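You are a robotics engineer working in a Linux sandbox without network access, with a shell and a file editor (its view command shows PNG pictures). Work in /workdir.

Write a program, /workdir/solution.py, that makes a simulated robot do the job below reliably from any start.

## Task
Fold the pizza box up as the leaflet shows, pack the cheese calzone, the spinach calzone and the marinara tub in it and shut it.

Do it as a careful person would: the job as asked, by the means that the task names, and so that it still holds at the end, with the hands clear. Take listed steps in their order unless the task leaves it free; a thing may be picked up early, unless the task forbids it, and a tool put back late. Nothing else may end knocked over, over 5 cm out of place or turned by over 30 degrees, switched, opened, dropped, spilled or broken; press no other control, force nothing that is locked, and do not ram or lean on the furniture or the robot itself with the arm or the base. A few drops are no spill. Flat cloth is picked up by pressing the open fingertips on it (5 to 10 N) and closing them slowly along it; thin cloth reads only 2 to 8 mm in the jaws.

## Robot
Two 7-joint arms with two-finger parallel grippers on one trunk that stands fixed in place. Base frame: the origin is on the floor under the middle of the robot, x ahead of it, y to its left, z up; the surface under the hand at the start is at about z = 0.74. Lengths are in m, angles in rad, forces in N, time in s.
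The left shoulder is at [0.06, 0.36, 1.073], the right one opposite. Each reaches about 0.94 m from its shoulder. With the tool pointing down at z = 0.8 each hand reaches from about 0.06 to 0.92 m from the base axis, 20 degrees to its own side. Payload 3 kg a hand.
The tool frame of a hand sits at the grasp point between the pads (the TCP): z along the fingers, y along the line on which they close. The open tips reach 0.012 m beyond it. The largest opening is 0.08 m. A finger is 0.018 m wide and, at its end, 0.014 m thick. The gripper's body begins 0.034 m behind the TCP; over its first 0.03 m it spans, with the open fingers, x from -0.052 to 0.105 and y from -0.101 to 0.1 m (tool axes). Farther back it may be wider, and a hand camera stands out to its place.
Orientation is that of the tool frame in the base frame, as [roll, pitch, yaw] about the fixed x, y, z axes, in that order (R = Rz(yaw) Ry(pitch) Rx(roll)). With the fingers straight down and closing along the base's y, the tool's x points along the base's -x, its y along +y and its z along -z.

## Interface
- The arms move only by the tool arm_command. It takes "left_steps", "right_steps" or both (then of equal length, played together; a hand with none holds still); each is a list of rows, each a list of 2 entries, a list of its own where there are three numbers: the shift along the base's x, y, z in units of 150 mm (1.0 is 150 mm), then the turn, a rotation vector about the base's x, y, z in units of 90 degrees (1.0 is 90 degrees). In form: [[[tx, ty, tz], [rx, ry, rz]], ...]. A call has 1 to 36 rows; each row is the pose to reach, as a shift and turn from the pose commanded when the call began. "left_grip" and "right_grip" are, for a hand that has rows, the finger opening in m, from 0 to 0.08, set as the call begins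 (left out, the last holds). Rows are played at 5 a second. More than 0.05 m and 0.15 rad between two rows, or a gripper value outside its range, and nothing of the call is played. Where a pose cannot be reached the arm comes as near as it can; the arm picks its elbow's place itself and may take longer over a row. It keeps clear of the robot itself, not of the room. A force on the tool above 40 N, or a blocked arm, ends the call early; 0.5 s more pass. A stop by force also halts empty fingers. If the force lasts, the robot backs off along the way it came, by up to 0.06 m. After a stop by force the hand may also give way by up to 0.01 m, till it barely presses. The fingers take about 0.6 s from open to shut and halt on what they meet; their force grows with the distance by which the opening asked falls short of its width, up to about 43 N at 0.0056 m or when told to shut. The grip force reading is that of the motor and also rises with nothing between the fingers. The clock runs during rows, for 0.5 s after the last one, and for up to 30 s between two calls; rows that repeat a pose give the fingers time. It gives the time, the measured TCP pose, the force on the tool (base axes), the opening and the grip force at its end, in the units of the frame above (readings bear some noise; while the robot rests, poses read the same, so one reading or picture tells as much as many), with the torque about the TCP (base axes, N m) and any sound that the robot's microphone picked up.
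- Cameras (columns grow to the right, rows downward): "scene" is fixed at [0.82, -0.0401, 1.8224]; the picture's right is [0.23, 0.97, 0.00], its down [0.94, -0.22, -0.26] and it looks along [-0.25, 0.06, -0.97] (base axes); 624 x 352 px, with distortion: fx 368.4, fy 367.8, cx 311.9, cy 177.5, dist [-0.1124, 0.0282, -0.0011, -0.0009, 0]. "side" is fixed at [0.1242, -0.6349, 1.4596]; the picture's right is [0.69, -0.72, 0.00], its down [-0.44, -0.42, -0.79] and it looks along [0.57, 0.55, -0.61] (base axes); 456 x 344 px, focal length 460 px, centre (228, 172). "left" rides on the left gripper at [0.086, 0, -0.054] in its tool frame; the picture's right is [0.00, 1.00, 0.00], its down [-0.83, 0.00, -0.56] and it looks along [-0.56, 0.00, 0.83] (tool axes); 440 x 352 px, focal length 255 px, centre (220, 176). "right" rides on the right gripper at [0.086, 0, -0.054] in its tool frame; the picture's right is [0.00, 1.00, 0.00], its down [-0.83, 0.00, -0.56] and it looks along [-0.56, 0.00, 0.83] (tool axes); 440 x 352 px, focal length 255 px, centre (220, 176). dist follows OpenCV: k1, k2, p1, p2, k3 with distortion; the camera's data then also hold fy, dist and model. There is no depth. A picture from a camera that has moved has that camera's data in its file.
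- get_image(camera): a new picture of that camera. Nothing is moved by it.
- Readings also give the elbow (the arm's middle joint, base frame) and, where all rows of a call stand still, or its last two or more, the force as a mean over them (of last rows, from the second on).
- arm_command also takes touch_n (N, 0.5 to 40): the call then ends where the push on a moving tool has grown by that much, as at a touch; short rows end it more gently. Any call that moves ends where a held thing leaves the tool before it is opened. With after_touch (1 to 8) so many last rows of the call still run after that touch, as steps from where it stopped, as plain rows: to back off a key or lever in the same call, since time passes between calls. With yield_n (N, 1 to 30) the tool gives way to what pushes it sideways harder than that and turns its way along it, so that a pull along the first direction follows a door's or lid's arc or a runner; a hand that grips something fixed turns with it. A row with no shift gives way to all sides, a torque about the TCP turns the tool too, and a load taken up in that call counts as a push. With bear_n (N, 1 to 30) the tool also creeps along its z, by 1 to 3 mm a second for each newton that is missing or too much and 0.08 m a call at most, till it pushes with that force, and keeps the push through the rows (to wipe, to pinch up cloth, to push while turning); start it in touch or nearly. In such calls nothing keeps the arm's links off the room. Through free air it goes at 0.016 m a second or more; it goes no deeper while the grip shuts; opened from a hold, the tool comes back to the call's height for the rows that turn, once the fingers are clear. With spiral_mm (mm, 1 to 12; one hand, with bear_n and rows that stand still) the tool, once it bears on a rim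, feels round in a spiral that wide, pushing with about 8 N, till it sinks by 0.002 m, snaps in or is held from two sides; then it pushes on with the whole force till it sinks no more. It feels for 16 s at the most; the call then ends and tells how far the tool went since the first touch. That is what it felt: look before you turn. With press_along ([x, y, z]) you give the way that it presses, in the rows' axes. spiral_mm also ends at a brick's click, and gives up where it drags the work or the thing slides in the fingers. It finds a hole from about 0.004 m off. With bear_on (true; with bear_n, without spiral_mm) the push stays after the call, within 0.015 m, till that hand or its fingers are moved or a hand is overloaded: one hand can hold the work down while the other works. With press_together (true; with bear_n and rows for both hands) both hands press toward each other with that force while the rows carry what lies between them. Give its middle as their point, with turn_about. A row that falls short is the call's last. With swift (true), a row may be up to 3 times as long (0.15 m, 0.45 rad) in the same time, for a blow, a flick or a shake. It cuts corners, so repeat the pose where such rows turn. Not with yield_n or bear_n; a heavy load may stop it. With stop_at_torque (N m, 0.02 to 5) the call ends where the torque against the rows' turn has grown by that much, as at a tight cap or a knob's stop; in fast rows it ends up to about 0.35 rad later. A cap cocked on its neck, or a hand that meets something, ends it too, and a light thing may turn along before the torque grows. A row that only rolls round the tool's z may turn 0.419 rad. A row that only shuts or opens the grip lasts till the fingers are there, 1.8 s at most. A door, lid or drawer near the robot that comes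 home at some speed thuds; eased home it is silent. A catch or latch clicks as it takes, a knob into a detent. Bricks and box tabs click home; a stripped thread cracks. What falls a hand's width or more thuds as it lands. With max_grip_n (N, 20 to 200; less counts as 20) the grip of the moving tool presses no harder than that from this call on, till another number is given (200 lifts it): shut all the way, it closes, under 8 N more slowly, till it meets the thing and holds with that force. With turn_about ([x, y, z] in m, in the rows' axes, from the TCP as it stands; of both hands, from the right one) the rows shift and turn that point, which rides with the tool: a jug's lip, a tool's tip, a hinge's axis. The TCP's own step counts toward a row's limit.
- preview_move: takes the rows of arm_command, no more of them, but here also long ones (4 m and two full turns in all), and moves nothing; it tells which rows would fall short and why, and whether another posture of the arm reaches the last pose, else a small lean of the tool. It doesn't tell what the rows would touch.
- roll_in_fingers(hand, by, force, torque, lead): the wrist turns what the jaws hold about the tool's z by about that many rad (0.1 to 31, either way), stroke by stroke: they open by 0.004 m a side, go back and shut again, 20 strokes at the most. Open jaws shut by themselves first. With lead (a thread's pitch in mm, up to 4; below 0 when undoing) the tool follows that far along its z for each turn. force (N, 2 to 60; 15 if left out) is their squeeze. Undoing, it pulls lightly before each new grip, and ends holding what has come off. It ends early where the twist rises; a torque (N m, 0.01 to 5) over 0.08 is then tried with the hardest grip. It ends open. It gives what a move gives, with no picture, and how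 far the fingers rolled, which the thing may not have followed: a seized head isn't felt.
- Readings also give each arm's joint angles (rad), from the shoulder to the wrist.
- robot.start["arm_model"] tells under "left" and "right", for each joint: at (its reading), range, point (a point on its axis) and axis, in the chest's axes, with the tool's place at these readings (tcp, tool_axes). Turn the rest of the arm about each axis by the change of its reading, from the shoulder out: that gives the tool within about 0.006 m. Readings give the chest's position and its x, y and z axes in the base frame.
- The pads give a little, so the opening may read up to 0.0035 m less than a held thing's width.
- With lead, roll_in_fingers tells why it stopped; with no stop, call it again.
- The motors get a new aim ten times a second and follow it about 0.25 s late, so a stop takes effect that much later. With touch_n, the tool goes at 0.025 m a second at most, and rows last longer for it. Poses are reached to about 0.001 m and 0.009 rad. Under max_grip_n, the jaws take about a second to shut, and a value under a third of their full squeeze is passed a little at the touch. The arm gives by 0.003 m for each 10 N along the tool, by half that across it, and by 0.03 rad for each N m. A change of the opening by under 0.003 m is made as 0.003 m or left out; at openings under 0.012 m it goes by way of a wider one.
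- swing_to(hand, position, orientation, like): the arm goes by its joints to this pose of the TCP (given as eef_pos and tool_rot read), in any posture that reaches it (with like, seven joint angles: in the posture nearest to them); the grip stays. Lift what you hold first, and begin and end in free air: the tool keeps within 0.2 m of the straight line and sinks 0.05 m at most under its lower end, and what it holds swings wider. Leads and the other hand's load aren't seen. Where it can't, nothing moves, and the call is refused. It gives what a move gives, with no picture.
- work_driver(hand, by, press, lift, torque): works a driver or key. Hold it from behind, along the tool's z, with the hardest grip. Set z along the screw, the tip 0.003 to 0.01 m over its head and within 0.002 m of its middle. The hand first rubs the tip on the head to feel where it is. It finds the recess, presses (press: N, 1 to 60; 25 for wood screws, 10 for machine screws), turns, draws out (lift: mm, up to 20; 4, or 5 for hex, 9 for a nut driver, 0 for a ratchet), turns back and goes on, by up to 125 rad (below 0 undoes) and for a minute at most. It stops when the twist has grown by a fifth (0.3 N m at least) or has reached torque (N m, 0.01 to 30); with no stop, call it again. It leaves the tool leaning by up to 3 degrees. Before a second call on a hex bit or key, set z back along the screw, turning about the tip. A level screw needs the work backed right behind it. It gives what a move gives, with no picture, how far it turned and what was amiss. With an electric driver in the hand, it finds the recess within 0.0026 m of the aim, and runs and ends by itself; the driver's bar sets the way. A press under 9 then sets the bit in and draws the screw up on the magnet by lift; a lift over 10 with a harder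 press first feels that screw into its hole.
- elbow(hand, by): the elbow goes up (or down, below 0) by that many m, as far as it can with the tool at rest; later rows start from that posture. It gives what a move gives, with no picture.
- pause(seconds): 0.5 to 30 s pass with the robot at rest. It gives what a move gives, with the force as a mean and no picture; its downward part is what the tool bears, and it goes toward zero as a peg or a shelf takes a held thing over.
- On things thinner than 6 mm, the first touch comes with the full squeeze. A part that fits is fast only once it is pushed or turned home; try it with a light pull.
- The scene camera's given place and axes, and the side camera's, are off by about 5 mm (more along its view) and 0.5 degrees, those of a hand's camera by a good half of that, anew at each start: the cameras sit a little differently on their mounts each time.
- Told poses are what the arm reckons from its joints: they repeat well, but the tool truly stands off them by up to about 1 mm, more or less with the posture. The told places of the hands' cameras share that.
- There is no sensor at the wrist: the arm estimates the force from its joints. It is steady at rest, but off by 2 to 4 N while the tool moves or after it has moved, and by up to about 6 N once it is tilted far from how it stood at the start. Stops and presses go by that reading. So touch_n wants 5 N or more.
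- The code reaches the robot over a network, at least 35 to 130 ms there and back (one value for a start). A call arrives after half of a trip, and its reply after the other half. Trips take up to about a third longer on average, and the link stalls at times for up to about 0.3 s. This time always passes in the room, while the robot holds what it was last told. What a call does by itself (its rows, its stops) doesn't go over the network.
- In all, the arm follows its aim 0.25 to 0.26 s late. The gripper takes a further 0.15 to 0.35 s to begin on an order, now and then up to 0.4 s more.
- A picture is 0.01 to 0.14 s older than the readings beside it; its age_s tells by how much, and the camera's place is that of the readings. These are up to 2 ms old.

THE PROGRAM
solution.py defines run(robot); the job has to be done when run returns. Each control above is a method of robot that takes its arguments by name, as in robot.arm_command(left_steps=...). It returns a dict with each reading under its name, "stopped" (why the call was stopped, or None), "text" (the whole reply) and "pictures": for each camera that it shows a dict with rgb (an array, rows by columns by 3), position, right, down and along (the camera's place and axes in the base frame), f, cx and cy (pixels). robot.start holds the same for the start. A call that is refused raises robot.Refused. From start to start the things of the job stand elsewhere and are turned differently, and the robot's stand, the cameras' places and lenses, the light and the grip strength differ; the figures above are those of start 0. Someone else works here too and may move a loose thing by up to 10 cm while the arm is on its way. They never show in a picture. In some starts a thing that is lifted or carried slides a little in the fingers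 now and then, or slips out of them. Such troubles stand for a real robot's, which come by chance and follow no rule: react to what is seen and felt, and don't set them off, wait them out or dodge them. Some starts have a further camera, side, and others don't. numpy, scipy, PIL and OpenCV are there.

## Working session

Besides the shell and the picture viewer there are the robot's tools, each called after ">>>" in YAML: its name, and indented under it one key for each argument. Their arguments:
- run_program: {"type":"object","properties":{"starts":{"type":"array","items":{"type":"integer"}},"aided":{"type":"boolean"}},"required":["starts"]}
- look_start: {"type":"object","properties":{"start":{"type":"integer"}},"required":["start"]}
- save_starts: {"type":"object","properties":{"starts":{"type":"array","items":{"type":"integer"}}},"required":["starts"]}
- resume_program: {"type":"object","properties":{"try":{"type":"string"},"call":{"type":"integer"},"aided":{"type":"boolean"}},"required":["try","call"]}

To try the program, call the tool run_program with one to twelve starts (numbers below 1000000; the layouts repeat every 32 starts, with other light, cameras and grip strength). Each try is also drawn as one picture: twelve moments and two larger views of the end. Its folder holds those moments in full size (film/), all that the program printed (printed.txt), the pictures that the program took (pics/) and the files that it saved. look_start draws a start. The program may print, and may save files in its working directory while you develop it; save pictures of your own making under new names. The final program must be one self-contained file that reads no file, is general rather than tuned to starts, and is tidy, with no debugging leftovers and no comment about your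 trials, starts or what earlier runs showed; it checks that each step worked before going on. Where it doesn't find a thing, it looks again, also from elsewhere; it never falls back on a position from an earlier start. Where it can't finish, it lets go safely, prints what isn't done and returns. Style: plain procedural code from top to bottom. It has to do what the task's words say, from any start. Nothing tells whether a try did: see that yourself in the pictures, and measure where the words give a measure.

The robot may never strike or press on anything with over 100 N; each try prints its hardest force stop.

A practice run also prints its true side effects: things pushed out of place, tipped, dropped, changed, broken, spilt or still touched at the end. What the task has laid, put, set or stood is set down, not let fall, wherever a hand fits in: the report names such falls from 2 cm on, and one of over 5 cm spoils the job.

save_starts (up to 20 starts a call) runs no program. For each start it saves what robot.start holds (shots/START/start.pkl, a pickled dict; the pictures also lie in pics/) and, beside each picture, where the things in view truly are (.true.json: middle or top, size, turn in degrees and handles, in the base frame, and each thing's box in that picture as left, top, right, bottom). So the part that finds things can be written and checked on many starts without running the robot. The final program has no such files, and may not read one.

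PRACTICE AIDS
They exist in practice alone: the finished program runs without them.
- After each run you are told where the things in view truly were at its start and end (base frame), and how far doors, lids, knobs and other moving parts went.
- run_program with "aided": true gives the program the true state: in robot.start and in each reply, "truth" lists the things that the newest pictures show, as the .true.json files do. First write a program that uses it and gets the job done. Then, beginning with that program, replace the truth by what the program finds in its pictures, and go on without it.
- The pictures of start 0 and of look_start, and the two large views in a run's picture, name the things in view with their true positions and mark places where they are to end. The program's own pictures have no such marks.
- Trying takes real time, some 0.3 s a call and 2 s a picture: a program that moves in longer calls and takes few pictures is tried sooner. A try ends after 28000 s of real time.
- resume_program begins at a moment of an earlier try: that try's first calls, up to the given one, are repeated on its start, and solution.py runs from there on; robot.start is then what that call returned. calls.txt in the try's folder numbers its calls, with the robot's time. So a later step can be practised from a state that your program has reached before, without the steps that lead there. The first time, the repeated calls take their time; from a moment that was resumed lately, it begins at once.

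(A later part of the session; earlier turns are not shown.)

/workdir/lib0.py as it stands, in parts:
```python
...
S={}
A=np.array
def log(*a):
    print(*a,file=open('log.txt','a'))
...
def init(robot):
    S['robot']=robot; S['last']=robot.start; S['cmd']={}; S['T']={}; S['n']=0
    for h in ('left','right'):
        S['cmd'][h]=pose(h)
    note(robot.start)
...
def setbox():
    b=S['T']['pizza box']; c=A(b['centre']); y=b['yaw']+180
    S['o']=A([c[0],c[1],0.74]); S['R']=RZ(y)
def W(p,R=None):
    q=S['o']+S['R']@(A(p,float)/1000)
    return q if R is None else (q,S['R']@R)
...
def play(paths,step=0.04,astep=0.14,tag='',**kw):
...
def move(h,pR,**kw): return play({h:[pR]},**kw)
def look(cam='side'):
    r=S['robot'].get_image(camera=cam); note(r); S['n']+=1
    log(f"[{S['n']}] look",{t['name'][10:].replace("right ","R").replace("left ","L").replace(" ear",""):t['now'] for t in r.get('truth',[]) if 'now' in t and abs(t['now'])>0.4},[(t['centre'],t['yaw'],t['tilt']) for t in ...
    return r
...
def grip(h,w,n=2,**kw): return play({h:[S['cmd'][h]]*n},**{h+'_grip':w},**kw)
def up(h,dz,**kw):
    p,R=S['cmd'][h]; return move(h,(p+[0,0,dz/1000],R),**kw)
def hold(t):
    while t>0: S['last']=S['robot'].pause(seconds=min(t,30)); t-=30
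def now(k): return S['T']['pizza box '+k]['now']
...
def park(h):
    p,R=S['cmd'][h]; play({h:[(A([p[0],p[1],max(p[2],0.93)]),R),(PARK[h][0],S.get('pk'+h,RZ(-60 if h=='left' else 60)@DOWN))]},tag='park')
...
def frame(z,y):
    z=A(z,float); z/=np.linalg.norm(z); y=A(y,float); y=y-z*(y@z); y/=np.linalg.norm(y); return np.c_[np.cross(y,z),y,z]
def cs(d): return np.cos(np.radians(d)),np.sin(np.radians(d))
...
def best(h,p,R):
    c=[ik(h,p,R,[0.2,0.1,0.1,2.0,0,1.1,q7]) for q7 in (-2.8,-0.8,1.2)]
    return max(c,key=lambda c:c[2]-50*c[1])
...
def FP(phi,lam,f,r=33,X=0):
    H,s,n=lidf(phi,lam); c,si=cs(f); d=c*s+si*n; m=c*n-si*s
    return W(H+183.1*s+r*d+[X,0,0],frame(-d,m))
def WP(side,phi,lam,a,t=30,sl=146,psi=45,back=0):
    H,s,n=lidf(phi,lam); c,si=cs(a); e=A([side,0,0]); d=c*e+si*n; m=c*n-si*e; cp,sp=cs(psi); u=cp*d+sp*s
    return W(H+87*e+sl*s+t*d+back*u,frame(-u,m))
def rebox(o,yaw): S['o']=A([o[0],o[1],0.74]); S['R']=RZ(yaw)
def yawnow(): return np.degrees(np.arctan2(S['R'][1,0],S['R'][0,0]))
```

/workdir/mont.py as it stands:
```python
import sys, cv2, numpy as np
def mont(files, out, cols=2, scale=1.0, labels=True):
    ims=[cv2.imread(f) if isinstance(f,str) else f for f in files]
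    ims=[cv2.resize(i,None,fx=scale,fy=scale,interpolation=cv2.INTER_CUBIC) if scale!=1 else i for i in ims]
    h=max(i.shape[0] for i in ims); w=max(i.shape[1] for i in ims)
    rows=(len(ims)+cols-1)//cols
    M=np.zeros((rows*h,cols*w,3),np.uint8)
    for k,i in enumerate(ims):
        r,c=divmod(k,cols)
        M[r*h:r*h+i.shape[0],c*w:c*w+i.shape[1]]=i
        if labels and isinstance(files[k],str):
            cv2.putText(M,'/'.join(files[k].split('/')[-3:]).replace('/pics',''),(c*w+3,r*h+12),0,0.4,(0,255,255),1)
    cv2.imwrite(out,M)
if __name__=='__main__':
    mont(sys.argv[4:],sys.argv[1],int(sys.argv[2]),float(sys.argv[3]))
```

```bash
cd /workdir; for f in stageABC.py stageD.py stageE.py stageF0.py stageF1.py stageG.py e1.py; do echo "#### $f"; cat $f; done; cat last.sh
```

```text
#### stageABC.py
def run(robot):
    init(robot); setbox(); h='left'; EDGE=0.45
    park('right')
    for k,dz in enumerate((-8,-12)):
        d=A([EDGE+0.05,-0.15,0.74])-S['o']
        if k==0: d=d*0.5
        move(h,W([25,-60,60],DOWN),left_grip=0.08); move(h,W([25,-60,22],DOWN)); move(h,W([25,-60,5],DOWN),touch_n=6); up(h,dz)
        p,R=S['cmd'][h]; move(h,(p+d,R),step=0.008,tag=f'drag {fmt(d*1000)}'); up(h,100); look('left'); setbox()
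    Xe=(EDGE-S['o'][0])*1000; Y=40
    play({h:[HP(-1,90,130,Y),HP(-1,60,120,Y),HP(-1,25,75,Y)]},left_grip=0.062)
    fork(h,-1,Y); arc(h,-1,25,106,Y,dz=3); look('left'); hold(35); arc(h,-1,106,57,Y,dz=2)
    grip(h,0.015); move(h,HP(-1,57,37,Y)); grip(h,0,3); look('left'); arc(h,-1,57,75,Y)
    E=S['cmd'][h]; tau=20
    play({h:[about(E,[Xe,0,0],[0,-1,0],x) for x in np.linspace(0,tau,5)]},tag='seesaw'); look('left')
    o,R=S['o'],S['R']; S['o'],S['R']=about((o,R),[Xe,0,0],[0,-1,0],tau)
    h='right'; Y=-50; S['both']=1
    play({h:[HP(1,65,130,Y),HP(1,28,75,Y)]},right_grip=0.068); look('right')
    fork(h,1,Y,28); look('right')
    grip('left',0.04); p,Rl=S['cmd']['left']; move('left',(p-Rl[:,2]*0.07,Rl)); park('left'); S['both']=0
    S['o'],S['R']=o,R
    move(h,HP(1,60,37,Y,dz=3),step=0.015); arc(h,1,60,106,Y,dz=3); look(h); hold(35); arc(h,1,106,57,Y,dz=2)
    grip(h,0.015); move(h,HP(1,57,37,Y)); grip(h,0,3); grip(h,0.04); move(h,HP(1,57,95,Y)); look(h); setbox()
    ear(h,1,-1,35); ear(h,1,1,35); park(h)
    h='left'; move(h,HP(-1,80,140,122))
    ear(h,-1,-1,35); ear(h,-1,1,35); park(h); look('side'); look('scene')
    r=robot.preview_move(left_steps=[[[0.5,-4,0],[0,0,0]],[[0,-6.5,0],[0,0,0]]]); log(r['text'],list(r))
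    hold(0.5)
#### stageD.py
def run(robot):
    init(robot); look('scene'); setbox(); S['both']=1
    c,s=cs(15); Rb=frame([0,s,-c],[1,0,0]); 
    if Rb[1,0]>0: Rb=frame([0,s,-c],[-1,0,0])
    play({'right':[W([0,-75,130],Rb),W([0,-45,30],Rb)]},right_grip=0.07); move('right',W([0,-45,5],Rb),touch_n=6); up('right',-9)
    el=50; c,s=cs(el); a=A([0,c,s]); b=A([0,-s,c]); Rp=frame(-a,[1,0,0])
    if Rp[:,0]@b<0: Rp=frame(-a,[-1,0,0])
    def C(X,r,ang,dy=0):
        c,s=cs(ang); return W(A([X,96.6+r*c+dy,1.5+r*s])+12*a-9*b,Rp)
    play({'left':[C(-88,170,50),C(-88,140,10),C(-88,101,-6.5,25)]},left_grip=0)
    move('left',C(-88,101,-6.5),touch_n=8); look('right')
    for X,r,ang in ((-85,92,20),(-65,78,45),(-35,62,70),(-10,48,90),(0,42,103)):
        move('left',C(X,r,ang),step=0.012); look('right')
    hold(35); look('left'); look('side')
    play({'left':[C(0,42,60),C(0,90,35),C(0,180,50)]},step=0.015); look('left')
    up('right',100); look('right'); hold(0.5)
#### stageE.py
def roll_pose(Y,z,beta,w):
    c,s=cs(beta); zt=A([0,-s,-c]); e=A([0,c,-s])
    return W(A([0,Y,z])-12*zt+w/2*e,frame(zt,e))
def run(robot):
    init(robot); look('right'); setbox(); S['both']=1
    h='left'; Y=45
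    move('right',W([0,-160,130],lean(15,-1))); move(h,W([0,300,200],S['cmd'][h][1])); swing(h,W([0,300,200],lean(0,1))); move(h,HP(-1,75,170,Y))
    play({h:[HP(-1,55,95,Y),HP(-1,55,65,Y)]},left_grip=0.035); move(h,HP(-1,55,37,Y),step=0.015); grip(h,0,3)
    arc(h,-1,55,72,Y); look('left'); arc(h,-1,72,90,Y); look('left')
    def P(th,d):
        c,s=cs(th); return W([22+60.7*c,-108,1.5+60.7*s-33-d],lean(15,-1))
    play({'right':[P(88.6,-60),P(88.6,-10)]},right_grip=0)
    for th,d in ((88.6,0),(90,3),(100,3),(110,3),(118,3),(124,3),(124,5)):
        move('right',P(th,d),step=0.006); look('side')
    grip('left',0.025); move('left',HP(-1,88,130,Y)); look('left'); look('side')
    hold(0.5)
#### stageF0.py
def roll_pose(Y,z,beta,w):
    c,s=cs(beta); zt=A([0,-s,-c]); e=A([0,c,-s])
    return W(A([0,Y,z])-12*zt+w/2*e,frame(zt,e))
def run(robot):
    init(robot); look('left'); setbox(); S['both']=1
    up('right',-6)
    h='left'; w=40
    play({h:[W([-60,130,170],S['cmd'][h][1]),roll_pose(200,150,25,w),roll_pose(200,90,25,w),roll_pose(190,72,25,w)]},left_grip=w/1000); look('left')
    for Y,z in ((140,84),(110,88),(88,84),(72,75),(63,63)):
        move(h,roll_pose(Y,z,25,w),step=0.012); look('left')
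    for beta,z in ((17,48),(8,35),(0,22)):
        move(h,roll_pose(99-w*cs(beta)[0],z,beta,w),step=0.006,astep=0.06); look('left')
    for w in (33,26,19,13):
        play({h:[roll_pose(98.5-w,22,0,w)]*2},left_grip=w/1000); look('left')
    play({h:[roll_pose(88.3,22,0,9.8)]*5},left_grip=0,max_grip_n=25); look('left')
    grip(h,0.03); up(h,90); look('left'); hold(0.5); up('right',90); look('right'); look('side'); hold(0.5)
#### stageF1.py
def sq(beta,w,z=22):
    c,s=cs(beta); zt=A([0,-s,-c]); e=A([0,c,-s])
    return W(A([0,98.1+17*max(0,-s),z])-12*zt-w/2*e,frame(zt,e))
def run(robot):
    init(robot); look('left'); setbox(); S['both']=1
    h='left'
    for b,w in ((-5,33),(-10,26)):
        play({h:[sq(b,w)]*2},left_grip=w/1000); look('left')
    play({h:[sq(-10,20)]*5},left_grip=0,max_grip_n=30); look('left')
    for b,w in ((-5,17),(0,14),(5,11),(10,10),(0,10)):
        play({h:[sq(b,w)]*3},astep=0.03); look('left')
    play({h:[sq(0,10)]*5},left_grip=0,max_grip_n=200); look('left')
    grip(h,0.03); up(h,90); look('left'); hold(0.5); up('right',90); look('right'); look('side'); hold(0.5)
#### stageG.py
def run(robot):
    init(robot); look('left'); setbox(); S['both']=1
    h='left'; P=lambda z:W([0,93.2,z],DOWN)
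    grip(h,0.016); look('left'); move(h,P(26)); move(h,P(14),touch_n=10); look('left'); up(h,-7); look('left'); hold(10); move(h,P(34)); look('left')
    move('right',W([-10,-130,90],lean(15,-1))); park('right'); look('left')
    grip(h,0,4); o,y=S['o'].copy(),yawnow(); path=[]
    for k in np.linspace(0,1,6):
        rebox(o+(A([0.52,-0.09,0.74])-o)*k,y+(-20-y)*k); path.append(P(35))
    play({h:path},step=0.015); move(h,P(34)); grip(h,0.03); up(h,110); look('left'); setbox()
    log(prev('right',[FP(30,0,0,150),FP(0,0,0,90),FP(0,0,0),FP(45,0,0),FP(90,0,0),FP(45,0,0),FP(45,0,100)]))
    swing('right',W([0,-400,220],RX(50)@DOWN))
    play({'right':[FP(15,0,0,120),FP(0,0,0,80)]},right_grip=0.04); look('right'); move('right',FP(0,0,0),step=0.015); grip('right',0,4)
    E=lambda Y,z:W([0,Y,z],lean(0,1))
    play({h:[E(0,140),E(-142,110),E(-142,30)]},left_grip=0.08); look('left')
    move(h,E(-110,28),step=0.01); look('left'); move(h,E(-86,28),step=0.01); look('left')
    move(h,E(-86,10),touch_n=6); up(h,-5); look('left')
    for phi in (15,30,45):
        play({'right':[FP(x,0,0) for x in np.linspace(phi-15,phi,4)[1:]]}); look('left')
    grip(h,0,3); look('left'); hold(0.5)
#### e1.py
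def run(robot):
    init(robot); look('left'); S['both']=1; rebox((0.52,-0.091),-20)
    h='left'; E=lambda Y,z:W([6,Y,z],lean(0,1))
    move(h,E(-86,24)); look('left'); move(h,E(0,24)); move(h,E(0,10),touch_n=6); up(h,-6); look('left')
    for a,b in ((45,65),(65,90)):
        play({'right':[FP(x,10*(x-45)/45,0) for x in np.linspace(a,b,5)[1:]]}); look('side')
    hold(35)
    play({'right':[FP(x,10,0) for x in np.linspace(90,48,7)[1:]]}); look('side')
    up(h,100); setbox(); move(h,W([0,93,130],DOWN),left_grip=0.035); move(h,W([0,93.2,34],DOWN),step=0.02); grip(h,0,4); look('side')
    h='right'
    play({h:[FP(42,10,f) for f in np.linspace(0,105,15)]}); look('side'); hold(35); look('side')
    play({h:[FP(42,10,f) for f in np.linspace(105,55,8)]}); grip(h,0.04); move(h,FP(42,10,55,100)); look('side'); hold(0.5)
    for side in (1,-1):
        phi,lam=now('back wall'),now('lid')
        log(side,prev(h,[WP(side,phi,lam,40,back=130),WP(side,phi,lam,0,back=60),WP(side,phi,lam,0),WP(side,phi,lam,50),WP(side,phi,lam,105)]))
        log([best(h,*WP(side,phi,lam,a)) for a in (0,50,105)])
#!/bin/bash
# usage: last.sh [n pictures] [cols] [scale]
cd /workdir; D=$(ls -d runs/*|tail -1); date; echo $D; cat $D/log.txt | cut -c1-${W:-300}; tail -1 $D/calls.txt
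[ -n "$1" ] && python3 mont.py m.png ${2:-2} ${3:-1.2} $(ls $D/pics/*.png | tail -$1)
```

```bash
cd /workdir; cat vis.py; cat kin.py | head -30; python3 - <<'E'
import json,glob
d=json.load(open(glob.glob('shots/27/pics/*scene.true.json')[0]))
d=d if isinstance(d,list) else d.get('things',d)
for t in d: print(t)
E
```

```text
import json,cv2,numpy as np,glob
def loadcam(png):
    c=json.load(open(png[:-4]+'.json')); c['rgb']=cv2.imread(png)[:,:,::-1].copy(); return c
def project(c,P):
    d=np.asarray(P,float)-np.array(c['position'])
    z=d@np.array(c['along']); x=d@np.array(c['right'])/z; y=d@np.array(c['down'])/z
    if 'dist' in c:
        k1,k2,p1,p2,k3=c['dist']; r2=x*x+y*y; g=1+k1*r2+k2*r2*r2+k3*r2**3
        x,y=x*g+2*p1*x*y+p2*(r2+2*x*x), y*g+p1*(r2+2*y*y)+2*p2*x*y
    return np.stack([c['cx']+c['f']*x,c['cy']+c.get('fy',c['f'])*y],-1)
def ortho(c,o,ex,ey,xr,yr,res):
    xs=np.arange(xr[0],xr[1],res); ys=np.arange(yr[0],yr[1],res)
    X,Y=np.meshgrid(xs,ys)
    P=np.array(o)+X[...,None]*np.array(ex)+Y[...,None]*np.array(ey)
    uv=(project(c,P)-0.5).astype(np.float32)
    return cv2.remap(c['rgb'][:,:,::-1],uv[...,0],uv[...,1],cv2.INTER_CUBIC)
def grid(im,xr,yr,res,step=0.01,lab=2):
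    im=im.copy(); ov=im.copy()
    for k in range(int(np.ceil(xr[0]/step)),int(xr[1]/step)+1):
        u=int(round((k*step-xr[0])/res)); cv2.line(ov,(u,0),(u,im.shape[0]),(0,255,0) if k%5 else (0,0,255),1)
        if k%lab==0: cv2.putText(im,str(int(round(k*step*1000))),(u+1,10),0,0.35,(0,255,255),1);cv2.putText(ov,str(int(round(k*step*1000))),(u+1,10),0,0.35,(0,255,255),1)
    for k in range(int(np.ceil(yr[0]/step)),int(yr[1]/step)+1):
        u=int(round((k*step-yr[0])/res)); cv2.line(ov,(0,u),(im.shape[1],u),(0,255,0) if k%5 else (0,0,255),1)
        if k%lab==0: cv2.putText(im,str(int(round(k*step*1000))),(1,u-1),0,0.35,(0,255,255),1);cv2.putText(ov,str(int(round(k*step*1000))),(1,u-1),0,0.35,(0,255,255),1)
    return cv2.addWeighted(im,0.75,ov,0.25,0)
import numpy as np,pickle
from scipy.spatial.transform import Rotation as Rot
A=np.array
np.set_printoptions(precision=2, suppress=True, linewidth=160)
_s=pickle.load(open('/workdir/shots/27/start.pkl','rb')); AM=_s['arm_model']
def rv(ax,t):
    K=A([[0,-ax[2],ax[1]],[ax[2],0,-ax[0]],[-ax[1],ax[0],0]]); return np.eye(3)+np.sin(t)*K+(1-np.cos(t))*K@K
def fk(h,q):
    m=AM[h]; R=np.eye(3); p=np.zeros(3); P=[];X=[]
    for i in range(7):
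        a=A(m['axis'][i]); a=a/np.linalg.norm(a); c=A(m['point'][i])
        P.append(R@c+p+[0,0,1.073]); X.append(R@a)
        Q=rv(a,q[i]-m['at'][i]); p=p+R@(c-Q@c); R=R@Q
    return R@A(m['tcp'])+p+[0,0,1.073], R@A(m['tool_axes']).T, A(P),A(X)
def ik(h,p,R,q0=None,it=150):
    m=AM[h]; lo,hi=A(m['range']).T; q=A(m['at'] if q0 is None else q0,float); mid=(lo+hi)/2
    for _ in range(it):
        t,T,P,X=fk(h,q); e=np.r_[p-t,0.3*Rot.from_matrix(R@T.T).as_rotvec()]
        J=np.vstack([np.cross(X,t-P).T,0.3*X.T]); Ji=J.T@np.linalg.inv(J@J.T+1e-4*np.eye(6))
        g=-((q-mid)/(hi-lo)*2)**3*0.1
        d=Ji@e; d*=min(1,0.3/(np.abs(d).max()+1e-9)); d+=(np.eye(7)-Ji@J)@g
        q=np.clip(q+d,lo,hi)
        if np.abs(d).max()<2e-3: break
    t,T,P,X=fk(h,q); err=np.linalg.norm(p-t)+0.3*np.linalg.norm(Rot.from_matrix(R@T.T).as_rotvec())
    return q,err,np.minimum(q-lo,hi-q).min(),P
def rot(ax,deg): return rv(A(ax,float)/np.linalg.norm(ax),np.radians(deg))
def RX(d): return rot([1,0,0],d)
def RY(d): return rot([0,1,0],d)
def RZ(d): return rot([0,0,1],d)
DOWN=np.diag([-1.,1,-1])
{'name': 'pizza box', 'centre': [0.569, -0.17, 0.741], 'size': [0.183, 0.193, 0.003], 'yaw': -179.0, 'tilt': 0, 'foot_top_z': [0.74, 0.743], 'box': [275, 160, 341, 223]}
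{'name': 'cheese calzone', 'centre': [0.502, 0.194, 0.753], 'size': [0.104, 0.046, 0.026], 'yaw': 73.0, 'tilt': 0, 'foot_top_z': [0.74, 0.766], 'box': [357, 125, 381, 139]}
{'name': 'pizza box inside', 'top': [0.569, -0.172, 0.743], 'size': [0.156, 0.156], 'yaw': -179.0}
{'name': 'spinach calzone', 'centre': [0.688, 0.154, 0.753], 'size': [0.104, 0.046, 0.026], 'yaw': 103.0, 'tilt': 0, 'foot_top_z': [0.74, 0.766], 'box': [381, 160, 401, 181]}
{'name': 'marinara tub', 'centre': [0.771, 0.033, 0.754], 'size': [0.054, 0.054, 0.029], 'yaw': 139.0, 'tilt': 0, 'foot_top_z': [0.74, 0.769], 'box': [373, 194, 387, 207]}
{'name': 'pizza box right side', 'centre': [0.451, -0.172, 0.741], 'moves': 'turns', 'axis': [-0.01, 1.0, 0.0], 'pivot': [0.478, -0.171, 0.741], 'now': -0.0, 'shut_open': [90.0, 0.0], 'box': [268, 151, 313, 187]}
{'name': 'pizza box right back ear', 'centre': [0.452, -0.294, 0.741], 'handles': [[0.457, -0.317, 0.741]], 'moves': 'turns', 'axis': [-1.0, -0.01, 0.0], 'pivot': [0.451, -0.265, 0.741], 'now': 0.0, 'shut_open': [90.0, 0.0], 'box': [257, 177, 274, 194]}
{'name': 'pizza box back wall', 'centre': [0.571, -0.293, 0.741], 'moves': 'turns', 'axis': [-1.0, -0.01, 0.0], 'pivot': [0.57, -0.267, 0.741], 'now': -0.0, 'shut_open': [90.0, 0.0], 'box': [263, 187, 301, 232]}
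{'name': 'pizza box right front ear', 'centre': [0.45, -0.049, 0.741], 'handles': [[0.454, -0.026, 0.741]], 'moves': 'turns', 'axis': [1.0, 0.01, 0.0], 'pivot': [0.449, -0.078, 0.741], 'now': -0.0, 'shut_open': [90.0, 0.0], 'box': [306, 146, 324, 160]}
{'name': 'pizza box front wall', 'centre': [0.568, -0.047, 0.741], 'moves': 'turns', 'axis': [1.0, 0.01, 0.0], 'pivot': [0.568, -0.074, 0.741], 'now': -0.0, 'shut_open': [90.0, 0.0], 'box': [314, 153, 352, 195]}
{'name': 'pizza box left side', 'centre': [0.687, -0.169, 0.741], 'moves': 'turns', 'axis': [0.01, -1.0, 0.0], 'pivot': [0.661, -0.169, 0.741], 'now': 0.0, 'shut_open': [90.0, 0.0], 'box': [302, 196, 348, 234]}
{'name': 'pizza box left back ear', 'centre': [0.689, -0.291, 0.741], 'handles': [[0.678, -0.314, 0.741]], 'moves': 'turns', 'axis': [-1.0, -0.01, 0.0], 'pivot': [0.689, -0.262, 0.741], 'now': 0.0, 'shut_open': [90.0, 0.0], 'box': [289, 224, 309, 241]}
{'name': 'pizza box lid', 'centre': [0.572, -0.411, 0.741], 'moves': 'turns', 'axis': [-1.0, -0.01, 0.0], 'pivot': [0.571, -0.32, 0.741], 'now': 0.0, 'shut_open': [90.0, 0.0], 'box': [224, 195, 289, 261]}
{'name': 'pizza box right lid wing', 'centre': [0.464, -0.416, 0.741], 'handles': [[0.448, -0.429, 0.741]], 'moves': 'turns', 'axis': [-0.01, 1.0, 0.0], 'pivot': [0.485, -0.413, 0.741], 'now': 0.0, 'shut_open': [90.0, 0.0], 'box': [224, 194, 262, 221]}
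{'name': 'pizza box wall top', 'centre': [0.567, -0.017, 0.741], 'moves': 'turns', 'axis': [1.0, 0.01, 0.0], 'pivot': [0.567, -0.021, 0.741], 'now': -0.0, 'shut_open': [90.0, 0.0], 'box': [325, 153, 352, 187]}
{'name': 'pizza box inner wall', 'centre': [0.567, 0.012, 0.741], 'handles': [[0.567, 0.03, 0.741]], 'moves': 'turns', 'axis': [1.0, 0.01, 0.0], 'pivot': [0.567, -0.014, 0.741], 'now': -0.0, 'shut_open': [90.0, 0.0], 'box': [325, 147, 362, 186]}
```

View /workdir/start0/pics/000_scene.png

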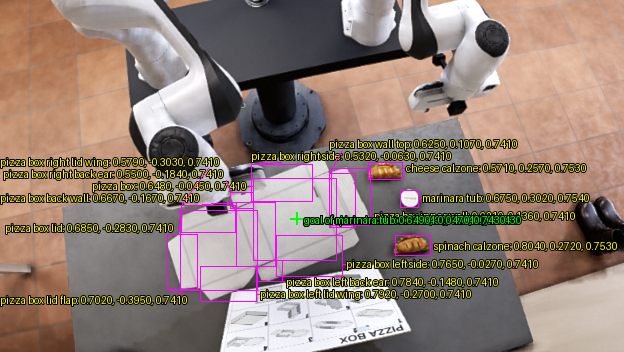

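```bash
cd /workdir; cat > lay.py <<'E'
import json,glob,numpy as np
def truth(n):
    T={}
    for f in glob.glob(f'shots/{n}/pics/*.true.json'):
        d=json.load(open(f)); d=d if isinstance(d,list) else d.get('things',d)
        for t in d: T[t['name']]=t
    return T
if __name__=='__main__':
  for n in range(32):
    T=truth(n); b=T.get('pizza box')
    s=f"{n:2d} box {b['centre'][0]:.2f} {b['centre'][1]:5.2f} {(b['yaw']+360)%360-180:4.0f} " if b else f'{n} ?'
    for k in ('cheese calzone','spinach calzone','marinara tub'):
        t=T.get(k); s+= f"| {k[0]} {t['centre'][0]:.2f} {t['centre'][1]:5.2f} {t['yaw']%180:4.0f}" if t else '| ?'
    print(s,'side' if glob.glob(f'shots/{n}/pics/*side.png') else '')
E
python3 lay.py; python3 mont.py m.png 2 1.3 runs/027*/pics/$(ls runs/027*/pics | grep png | tail -1) $(ls runs/028*/pics/*side.png | sed -n '2p;4p;7p')
```

```text
 0 box 0.65 -0.04    9 | c 0.57  0.26   79| s 0.80  0.27   83| m 0.68  0.30   72 side
 1 box 0.64 -0.23  -38 | c 0.54  0.05  115| s 0.70  0.11   92| m 0.81  0.18  179 side
 2 box 0.65 -0.20   -7 | c 0.52  0.06  153| s 0.64  0.09   88| m 0.81  0.09   13 side
 3 box 0.67 -0.20  -11 | c 0.59  0.11   15| s 0.77  0.13   69| m 0.66  0.22   94 side
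 4 box 0.66 -0.27    2 | c 0.56  0.03   66| s 0.83 -0.04   72| m 0.81  0.09  136 side
 5 box 0.70 -0.11    6 | c 0.58  0.29   74| s 0.68  0.15   14| m 0.86  0.17  178 side
 6 box 0.64 -0.23    7 | c 0.50  0.03   82| s 0.68  0.04   29| m 0.72  0.23  127 side
 7 box 0.62 -0.19   21 | c 0.55  0.14  159| s 0.53  0.04  169| m 0.73  0.07  145 side
 8 box 0.63 -0.24   11 | c 0.55  0.21   64| s 0.67  0.04  174| m 0.69  0.27  163 side
 9 box 0.65 -0.17    4 | c 0.53  0.11  139| s 0.76  0.21  119| m 0.70  0.10    8 side
10 box 0.64 -0.20   11 | c 0.59  0.10   25| s 0.87  0.02  173| m 0.71  0.08   41 side
11 box 0.65 -0.28   16 | c 0.63  0.04   95| s 0.61  0.19  125| m 0.82 -0.01   29 side
12 box 0.66 -0.14    1 | c 0.68  0.27   35| s 0.69  0.16   22| m 0.87  0.06    7 side
13 box 0.63 -0.26   19 | c 0.58  0.03   56| s 0.77  0.07   90| m 0.69  0.06  120 side
14 box 0.71 -0.14   -1 | c 0.52  0.13   78| s 0.62  0.16   86| m 0.76  0.20  172 side
15 box 0.65 -0.25   13 | c 0.66  0.05   98| s 0.83  0.13   35| m 0.85 -0.11   27 side
16 box 0.59 -0.08   13 | c 0.81  0.03  109| s 0.85  0.14  172| m 0.64  0.21   65 side
17 box 0.68 -0.10    4 | c 0.70  0.19   88| s 0.85  0.23  151| m 0.56  0.20  131 side
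18 box 0.66 -0.13    3 | c 0.53  0.12   50| s 0.66  0.19   81| m 0.66  0.33   21 side
19 box 0.66 -0.00   19 | c 0.60  0.31   41| s 0.80  0.32  142| m 0.85  0.09  141 side
20 box 0.69 -0.12   13 | c 0.63  0.18   95| s 0.76  0.28   82| m 0.80  0.11   97 side
21 box 0.70 -0.31   16 | c 0.63  0.10  140| s 0.76  0.13  139| m 0.82 -0.01   58 side
22 box 0.68 -0.07    2 | c 0.67  0.25   71| s 0.81  0.21   46| m 0.55  0.10  178 side
23 box 0.62 -0.20    3 | c 0.53  0.05   22| s 0.67  0.09  136| m 0.81  0.12   77 side
24 box 0.66 -0.29    8 | c 0.65  0.10  174| s 0.74  0.01    6| m 0.87  0.05  100 side
25 box 0.62 -0.04  -23 | c 0.53  0.21  130| s 0.65  0.20  141| m 0.86  0.18   36 side
26 box 0.67 -0.21   -2 | c 0.80  0.20   70| s 0.65  0.16  149| m 0.82  0.07  109 side
27 box 0.57 -0.17    1 | c 0.50  0.19   73| s 0.69  0.15  103| m 0.77  0.03  139 side
28 box 0.60 -0.20  -16 | c 0.55  0.20  111| s 0.67  0.13   79| m 0.83  0.12   56 side
29 box 0.69 -0.26    6 | c 0.62  0.21   66| s 0.56  0.05   36| m 0.77  0.10    5 side
30 box 0.61 -0.20   22 | c 0.65  0.08  140| s 0.66  0.19   10| m 0.53  0.12   44 side
31 box 0.57 -0.11    0 | c 0.85  0.04   27| s 0.61  0.17  143| m 0.80  0.17   86 side
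```

View /workdir/m.png

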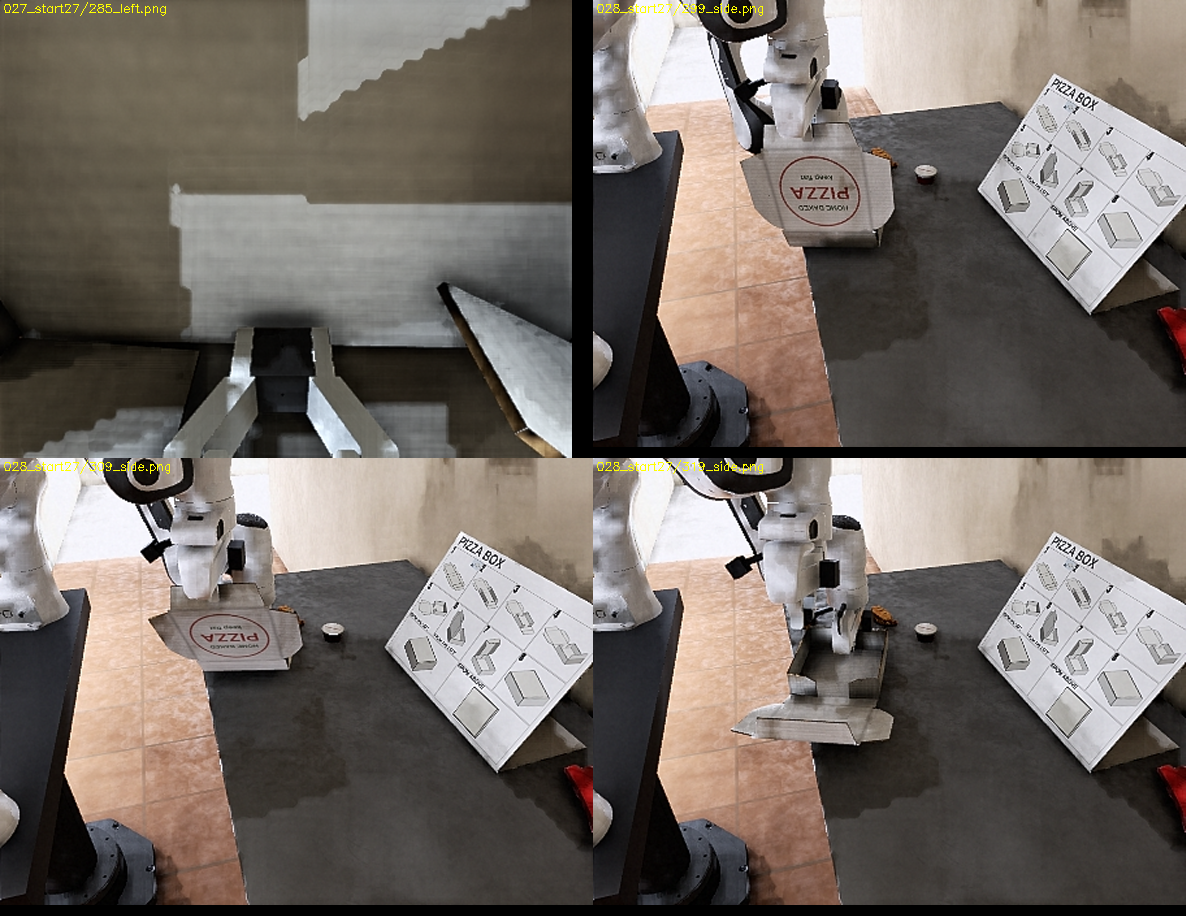

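```bash
cd /workdir
cat >> lib0.py <<'E'
def FW(z,X=-30,ln=15):
    # pinch of the front wall, hand leaning toward -X, camera toward +X
    c,s=cs(ln); R=frame([s,0,-c],[0,1,0])
    if R[0,0]*S.get('fwcam',-1)<0: R=frame([s,0,-c],[0,-1,0])
    return W([X,93.2,z],R)
def flip(pR): return pR[0],pR[1]@np.diag([-1.,-1,1])
E
cat > e1.py <<'E'
def run(robot):
    init(robot); look('left'); S['both']=1
    h='left'; up(h,40); up(h,80); look('left'); setbox()
    log(best(h,*FW(36)),S['last']['left_joint angles'])
    play({h:[FW(130),FW(80)]},left_grip=0.04); move(h,FW(37),step=0.02); grip(h,0,4); look('side')
    o,y=S['o'].copy(),yawnow(); rebox((0.52,-0.091),-20)
    for a,b in ((45,65),(65,95)):
        play({'right':[FP(x-10,10,0) for x in np.linspace(a,b+5,5)[1:]]}); look('side')
    hold(35)
    play({'right':[FP(x,y_,0) for x,y_ in zip(np.linspace(90,40,7)[1:],np.linspace(10,0,7)[1:])]}); look('side')
    h='right'
    play({h:[FP(40,0,f) for f in np.linspace(0,112,15)]}); look('side'); hold(35); look('side')
    play({h:[FP(40,0,f) for f in np.linspace(112,60,8)]}); grip(h,0.04); move(h,FP(40,0,60,100)); look('side'); park(h); look('side')
    h='left'; path=[]
    for k in np.linspace(0,1,12):
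        rebox(o+(A([0.55,-0.03,0.74])-o)*k,y+(-90-y)*k); path.append(FW(38))
    play({h:path},step=0.015,astep=0.08); move(h,FW(37)); grip(h,0.03); up(h,110); look('left'); look('side'); hold(0.5)
    phi,lam=now('back wall'),now('lid')
    for h,side in (('left',-1),('right',1)):
        for fl in (0,1):
            f=flip if fl else (lambda x:x)
            log(h,fl,[best(h,*f(WP(side,phi,lam,a,28,120,0))) for a in (0,50,105)])
E
cat lib0.py e1.py > solution.py
```

```text
(no output)
```

>>> resume_program:
  try: "027_start27"
  call: 250
  aided: true

```text
start 27: the program crashed; ended at 532 s after 2 calls; force stops 0; side effects: pizza box flap is still touched; picture: runs/029_start27/film.png
truly, at the start (base frame, m): pizza box middle [0.569, -0.17, 0.741], turned -179.0 degrees; cheese calzone middle [0.502, 0.194, 0.753], turned 73.0 degrees; pizza box inside top [0.569, -0.172, 0.743], turned -179.0 degrees; spinach calzone middle [0.688, 0.154, 0.753], turned 103.0 degrees; marinara tub middle [0.771, 0.033, 0.754], turned 139.0 degrees; pizza box right side middle [0.451, -0.172, 0.741], turned to -0.0 degrees (shut 90.0, open 0.0); pizza box right back ear middle [0.452, -0.294, 0.741], turned to 0.0 degrees (shut 90.0, open 0.0); pizza box back wall middle [0.571, -0.293, 0.741], turned to -0.0 degrees (shut 90.0, open 0.0); pizza box right front ear middle [0.45, -0.049, 0.741], turned to -0.0 degrees (shut 90.0, open 0.0); pizza box front wall middle [0.568, -0.047, 0.741], turned to -0.0 degrees (shut 90.0, open 0.0); pizza box left side middle [0.687, -0.169, 0.741], turned to 0.0 degrees (shut 90.0, open 0.0); pizza box left back ear middle [0.689, -0.291, 0.741], turned to 0.0 degrees (shut 90.0, open 0.0); pizza box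 lid middle [0.572, -0.411, 0.741], turned to 0.0 degrees (shut 90.0, open 0.0); pizza box right lid wing middle [0.464, -0.416, 0.741], turned to 0.0 degrees (shut 90.0, open 0.0); pizza box wall top middle [0.567, -0.017, 0.741], turned to -0.0 degrees (shut 90.0, open 0.0); pizza box inner wall middle [0.567, 0.012, 0.741], turned to -0.0 degrees (shut 90.0, open 0.0)
truly, at the end (base frame, m): pizza box middle [0.531, -0.076, 0.753], turned 159.0 degrees; cheese calzone middle [0.502, 0.194, 0.753], turned 73.0 degrees; pizza box inside top [0.53, -0.078, 0.754], turned 159.0 degrees; spinach calzone middle [0.688, 0.154, 0.753], turned 103.0 degrees; marinara tub middle [0.771, 0.033, 0.754], turned 139.0 degrees; pizza box lid flap middle [0.423, -0.352, 0.925], turned to 4.1 degrees (shut 90.0, open 0.0); pizza box back wall middle [0.488, -0.187, 0.777], turned to 27.3 degrees (shut 90.0, open 0.0); pizza box right back ear middle [0.438, -0.141, 0.788], turned to 83.5 degrees (shut 90.0, open 0.0); pizza box left back ear middle [0.556, -0.186, 0.79], turned to 82.6 degrees (shut 90.0, open 0.0); pizza box lid middle [0.454, -0.273, 0.85], turned to 7.4 degrees (shut 90.0, open 0.0); pizza box right side middle [0.445, -0.041, 0.777], turned to 89.3 degrees (shut 90.0, open 0.0); pizza box left side middle [0.617, -0.106, 0.781], turned to 88.9 degrees (shut 90.0, open 0.0); pizza box left lid wing middle [0.554, -0.313, 0.855], turned to 0.8 degrees (shut 90.0, open 0.0); pizza box right lid wing middle [0.353, -0.237, 0.851], turned to 0.0 degrees (shut 90.0, open 0.0); pizza box inner wall middle [0.563, 0.01, 0.771], turned to 93.8 degrees (shut 90.0, open 0.0); pizza box wall top middle [0.565, 0.016, 0.797], turned to 85.3 degrees (shut 90.0, open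 0.0)
truly, parts that move: pizza box right side turns from 90 (shut) to 0 (open) degrees: -0 at the start, -0 to 89.4 on the way, 89.3 at the end; pizza box right back ear turns from 90 (shut) to 0 (open) degrees: 0 at the start, 0 to 85.3 on the way, 83.5 at the end; pizza box back wall turns from 90 (shut) to 0 (open) degrees: -0 at the start, -0 to 37 on the way, 27.3 at the end; pizza box right front ear turns from 90 (shut) to 0 (open) degrees: -0 at the start, -0 to -0 on the way, -0 at the end; pizza box front wall turns from 90 (shut) to 0 (open) degrees: -0 at the start, -0 to -0 on the way, -0 at the end; pizza box left side turns from 90 (shut) to 0 (open) degrees: 0 at the start, 0 to 88.9 on the way, 88.9 at the end; pizza box left back ear turns from 90 (shut) to 0 (open) degrees: 0 at the start, 0 to 118.3 on the way, 82.6 at the end; pizza box lid turns from 90 (shut) to 0 (open) degrees: 0 at the start, 0 to 10.9 on the way, 7.4 at the end
Traceback (most recent call last):
  File "solution.py", line 159, in run
    h='left'; up(h,40); up(h,80); look('left'); setbox()
              ~~^^^^^^
  File "solution.py", line 74, in up
    p,R=S['cmd'][h]; return move(h,(p+[0,0,dz/1000],R),**kw)
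                            ~~~~^^^^^^^^^^^^^^^^^^^^^^^^^^^^
  File "solution.py", line 59, in move
    def move(h,pR,**kw): return play({h:[pR]},**kw)
                                ~~~~^^^^^^^^^^^^^^^
  File "solution.py", line 55, in play
    S['cmd'][h]=m if (r['stopped'] or 'bear_n' in kw or 'yield_n' in kw or err>0.004+0.0005*np.linalg.norm(F(h))) else tgt
                                                                                                           ~^^^
  File "solution.py", line 33, in F
    def F(h): return (S['R'].T@A(S['last'][h+'_contact_force'])).round(1)
                      ~^^^^^
KeyError: 'R'
```

```bash
cd /workdir; W=420 ./last.sh 9 3 0.9
```

```text
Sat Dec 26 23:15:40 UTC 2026
runs/029_start27
[1] look {'lid flap': -2.9, 'back wall': 37.0, 'Rback': 85.3, 'Lback': 118.3, 'lid': 10.9, 'Rside': 89.4, 'Lside': 88.9, 'Llid wing': 0.8, 'inner wall': 93.8, 'wall top': 85.4} [([0.527, -0.094, 0.742], 158.0, 1)]
252 531.7 s arm_command
```

View /workdir/m.png

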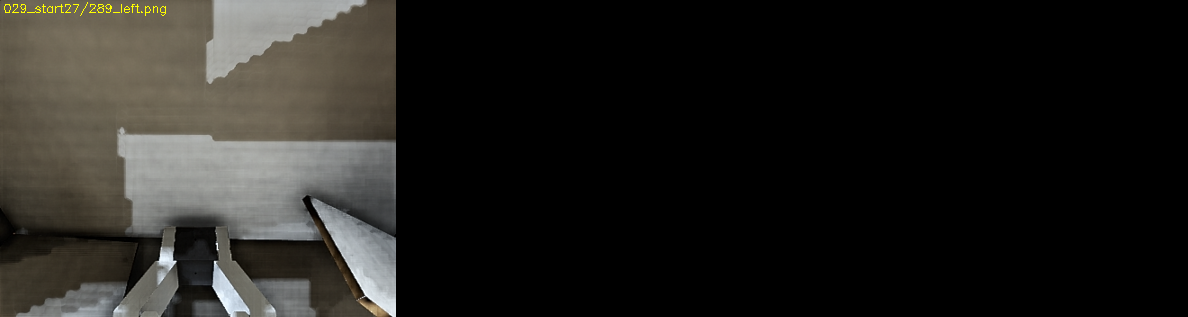

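```bash
cd /workdir; python3 - <<'E'
s=open('e1.py').read()
s=s.replace("init(robot); look('left'); S['both']=1","init(robot); rebox((0.52,-0.091),-20); S['both']=1")
s=s.replace("o,y=S['o'].copy(),yawnow(); rebox((0.52,-0.091),-20)","y=yawnow(); o=W([0,-17,0]); rebox(o,y); move(h,FW(37),step=0.01); look('side'); rebox((0.52,-0.091),-20)")
open('e1.py','w').write(s)
E
cat lib0.py e1.py > solution.py
```

```text
(no output)
```

>>> resume_program:
  try: "027_start27"
  call: 250
  aided: true

```text
start 27: the program ran to its end; ended at 642 s after 35 calls; force stops 0; side effects: none; picture: runs/030_start27/film.png
truly, at the start (base frame, m): pizza box middle [0.569, -0.17, 0.741], turned -179.0 degrees; cheese calzone middle [0.502, 0.194, 0.753], turned 73.0 degrees; pizza box inside top [0.569, -0.172, 0.743], turned -179.0 degrees; spinach calzone middle [0.688, 0.154, 0.753], turned 103.0 degrees; marinara tub middle [0.771, 0.033, 0.754], turned 139.0 degrees; pizza box right side middle [0.451, -0.172, 0.741], turned to -0.0 degrees (shut 90.0, open 0.0); pizza box right back ear middle [0.452, -0.294, 0.741], turned to 0.0 degrees (shut 90.0, open 0.0); pizza box back wall middle [0.571, -0.293, 0.741], turned to -0.0 degrees (shut 90.0, open 0.0); pizza box right front ear middle [0.45, -0.049, 0.741], turned to -0.0 degrees (shut 90.0, open 0.0); pizza box front wall middle [0.568, -0.047, 0.741], turned to -0.0 degrees (shut 90.0, open 0.0); pizza box left side middle [0.687, -0.169, 0.741], turned to 0.0 degrees (shut 90.0, open 0.0); pizza box left back ear middle [0.689, -0.291, 0.741], turned to 0.0 degrees (shut 90.0, open 0.0); pizza box lid middle [0.572, -0.411, 0.741], turned to 0.0 degrees (shut 90.0, open 0.0); pizza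 box right lid wing middle [0.464, -0.416, 0.741], turned to 0.0 degrees (shut 90.0, open 0.0); pizza box wall top middle [0.567, -0.017, 0.741], turned to -0.0 degrees (shut 90.0, open 0.0); pizza box inner wall middle [0.567, 0.012, 0.741], turned to -0.0 degrees (shut 90.0, open 0.0)
truly, at the end (base frame, m): pizza box middle [0.549, -0.03, 0.741], turned 90.0 degrees; cheese calzone middle [0.502, 0.194, 0.753], turned 73.0 degrees; pizza box inside top [0.547, -0.03, 0.743], turned 90.0 degrees; spinach calzone middle [0.688, 0.154, 0.753], turned 103.0 degrees; marinara tub middle [0.771, 0.033, 0.754], turned 139.0 degrees; pizza box wall top middle [0.643, -0.03, 0.795], turned to 78.9 degrees (shut 90.0, open 0.0); pizza box inner wall middle [0.639, -0.03, 0.77], turned to 100.2 degrees (shut 90.0, open 0.0); pizza box front wall middle [0.646, -0.03, 0.768], turned to 89.6 degrees (shut 90.0, open 0.0); pizza box right front ear middle [0.642, 0.033, 0.769], turned to 89.6 degrees (shut 90.0, open 0.0); pizza box right side middle [0.549, 0.062, 0.768], turned to 88.7 degrees (shut 90.0, open 0.0); pizza box left side middle [0.549, -0.122, 0.768], turned to 88.6 degrees (shut 90.0, open 0.0); pizza box right back ear middle [0.453, 0.033, 0.769], turned to 83.8 degrees (shut 90.0, open 0.0); pizza box left back ear middle [0.453, -0.093, 0.769], turned to 83.7 degrees (shut 90.0, open 0.0); pizza box back wall middle [0.43, -0.03, 0.756], turned to 34.2 degrees (shut 90.0, open 0.0); pizza box lid middle [0.332, -0.03, 0.822], turned to -0.9 degrees (shut 90.0, open 0.0); pizza box right lid wing middle [0.329, 0.078, 0.823], turned to 0.0 degrees (shut 90.0, open 0.0)
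truly, parts that move: pizza box right side turns from 90 (shut) to 0 (open) degrees: -0 at the start, -0 to 89.4 on the way, 88.7 at the end; pizza box right back ear turns from 90 (shut) to 0 (open) degrees: 0 at the start, 0 to 89.6 on the way, 83.8 at the end; pizza box back wall turns from 90 (shut) to 0 (open) degrees: -0 at the start, -0 to 90 on the way, 34.2 at the end; pizza box right front ear turns from 90 (shut) to 0 (open) degrees: -0 at the start, -0 to 89.6 on the way, 89.6 at the end; pizza box front wall turns from 90 (shut) to 0 (open) degrees: -0 at the start, -0 to 89.6 on the way, 89.6 at the end; pizza box left side turns from 90 (shut) to 0 (open) degrees: 0 at the start, 0 to 88.9 on the way, 88.6 at the end; pizza box left back ear turns from 90 (shut) to 0 (open) degrees: 0 at the start, 0 to 118.3 on the way, 83.7 at the end; pizza box lid turns from 90 (shut) to 0 (open) degrees: 0 at the start, -0.9 to 12.9 on the way, -0.9 at the end
```

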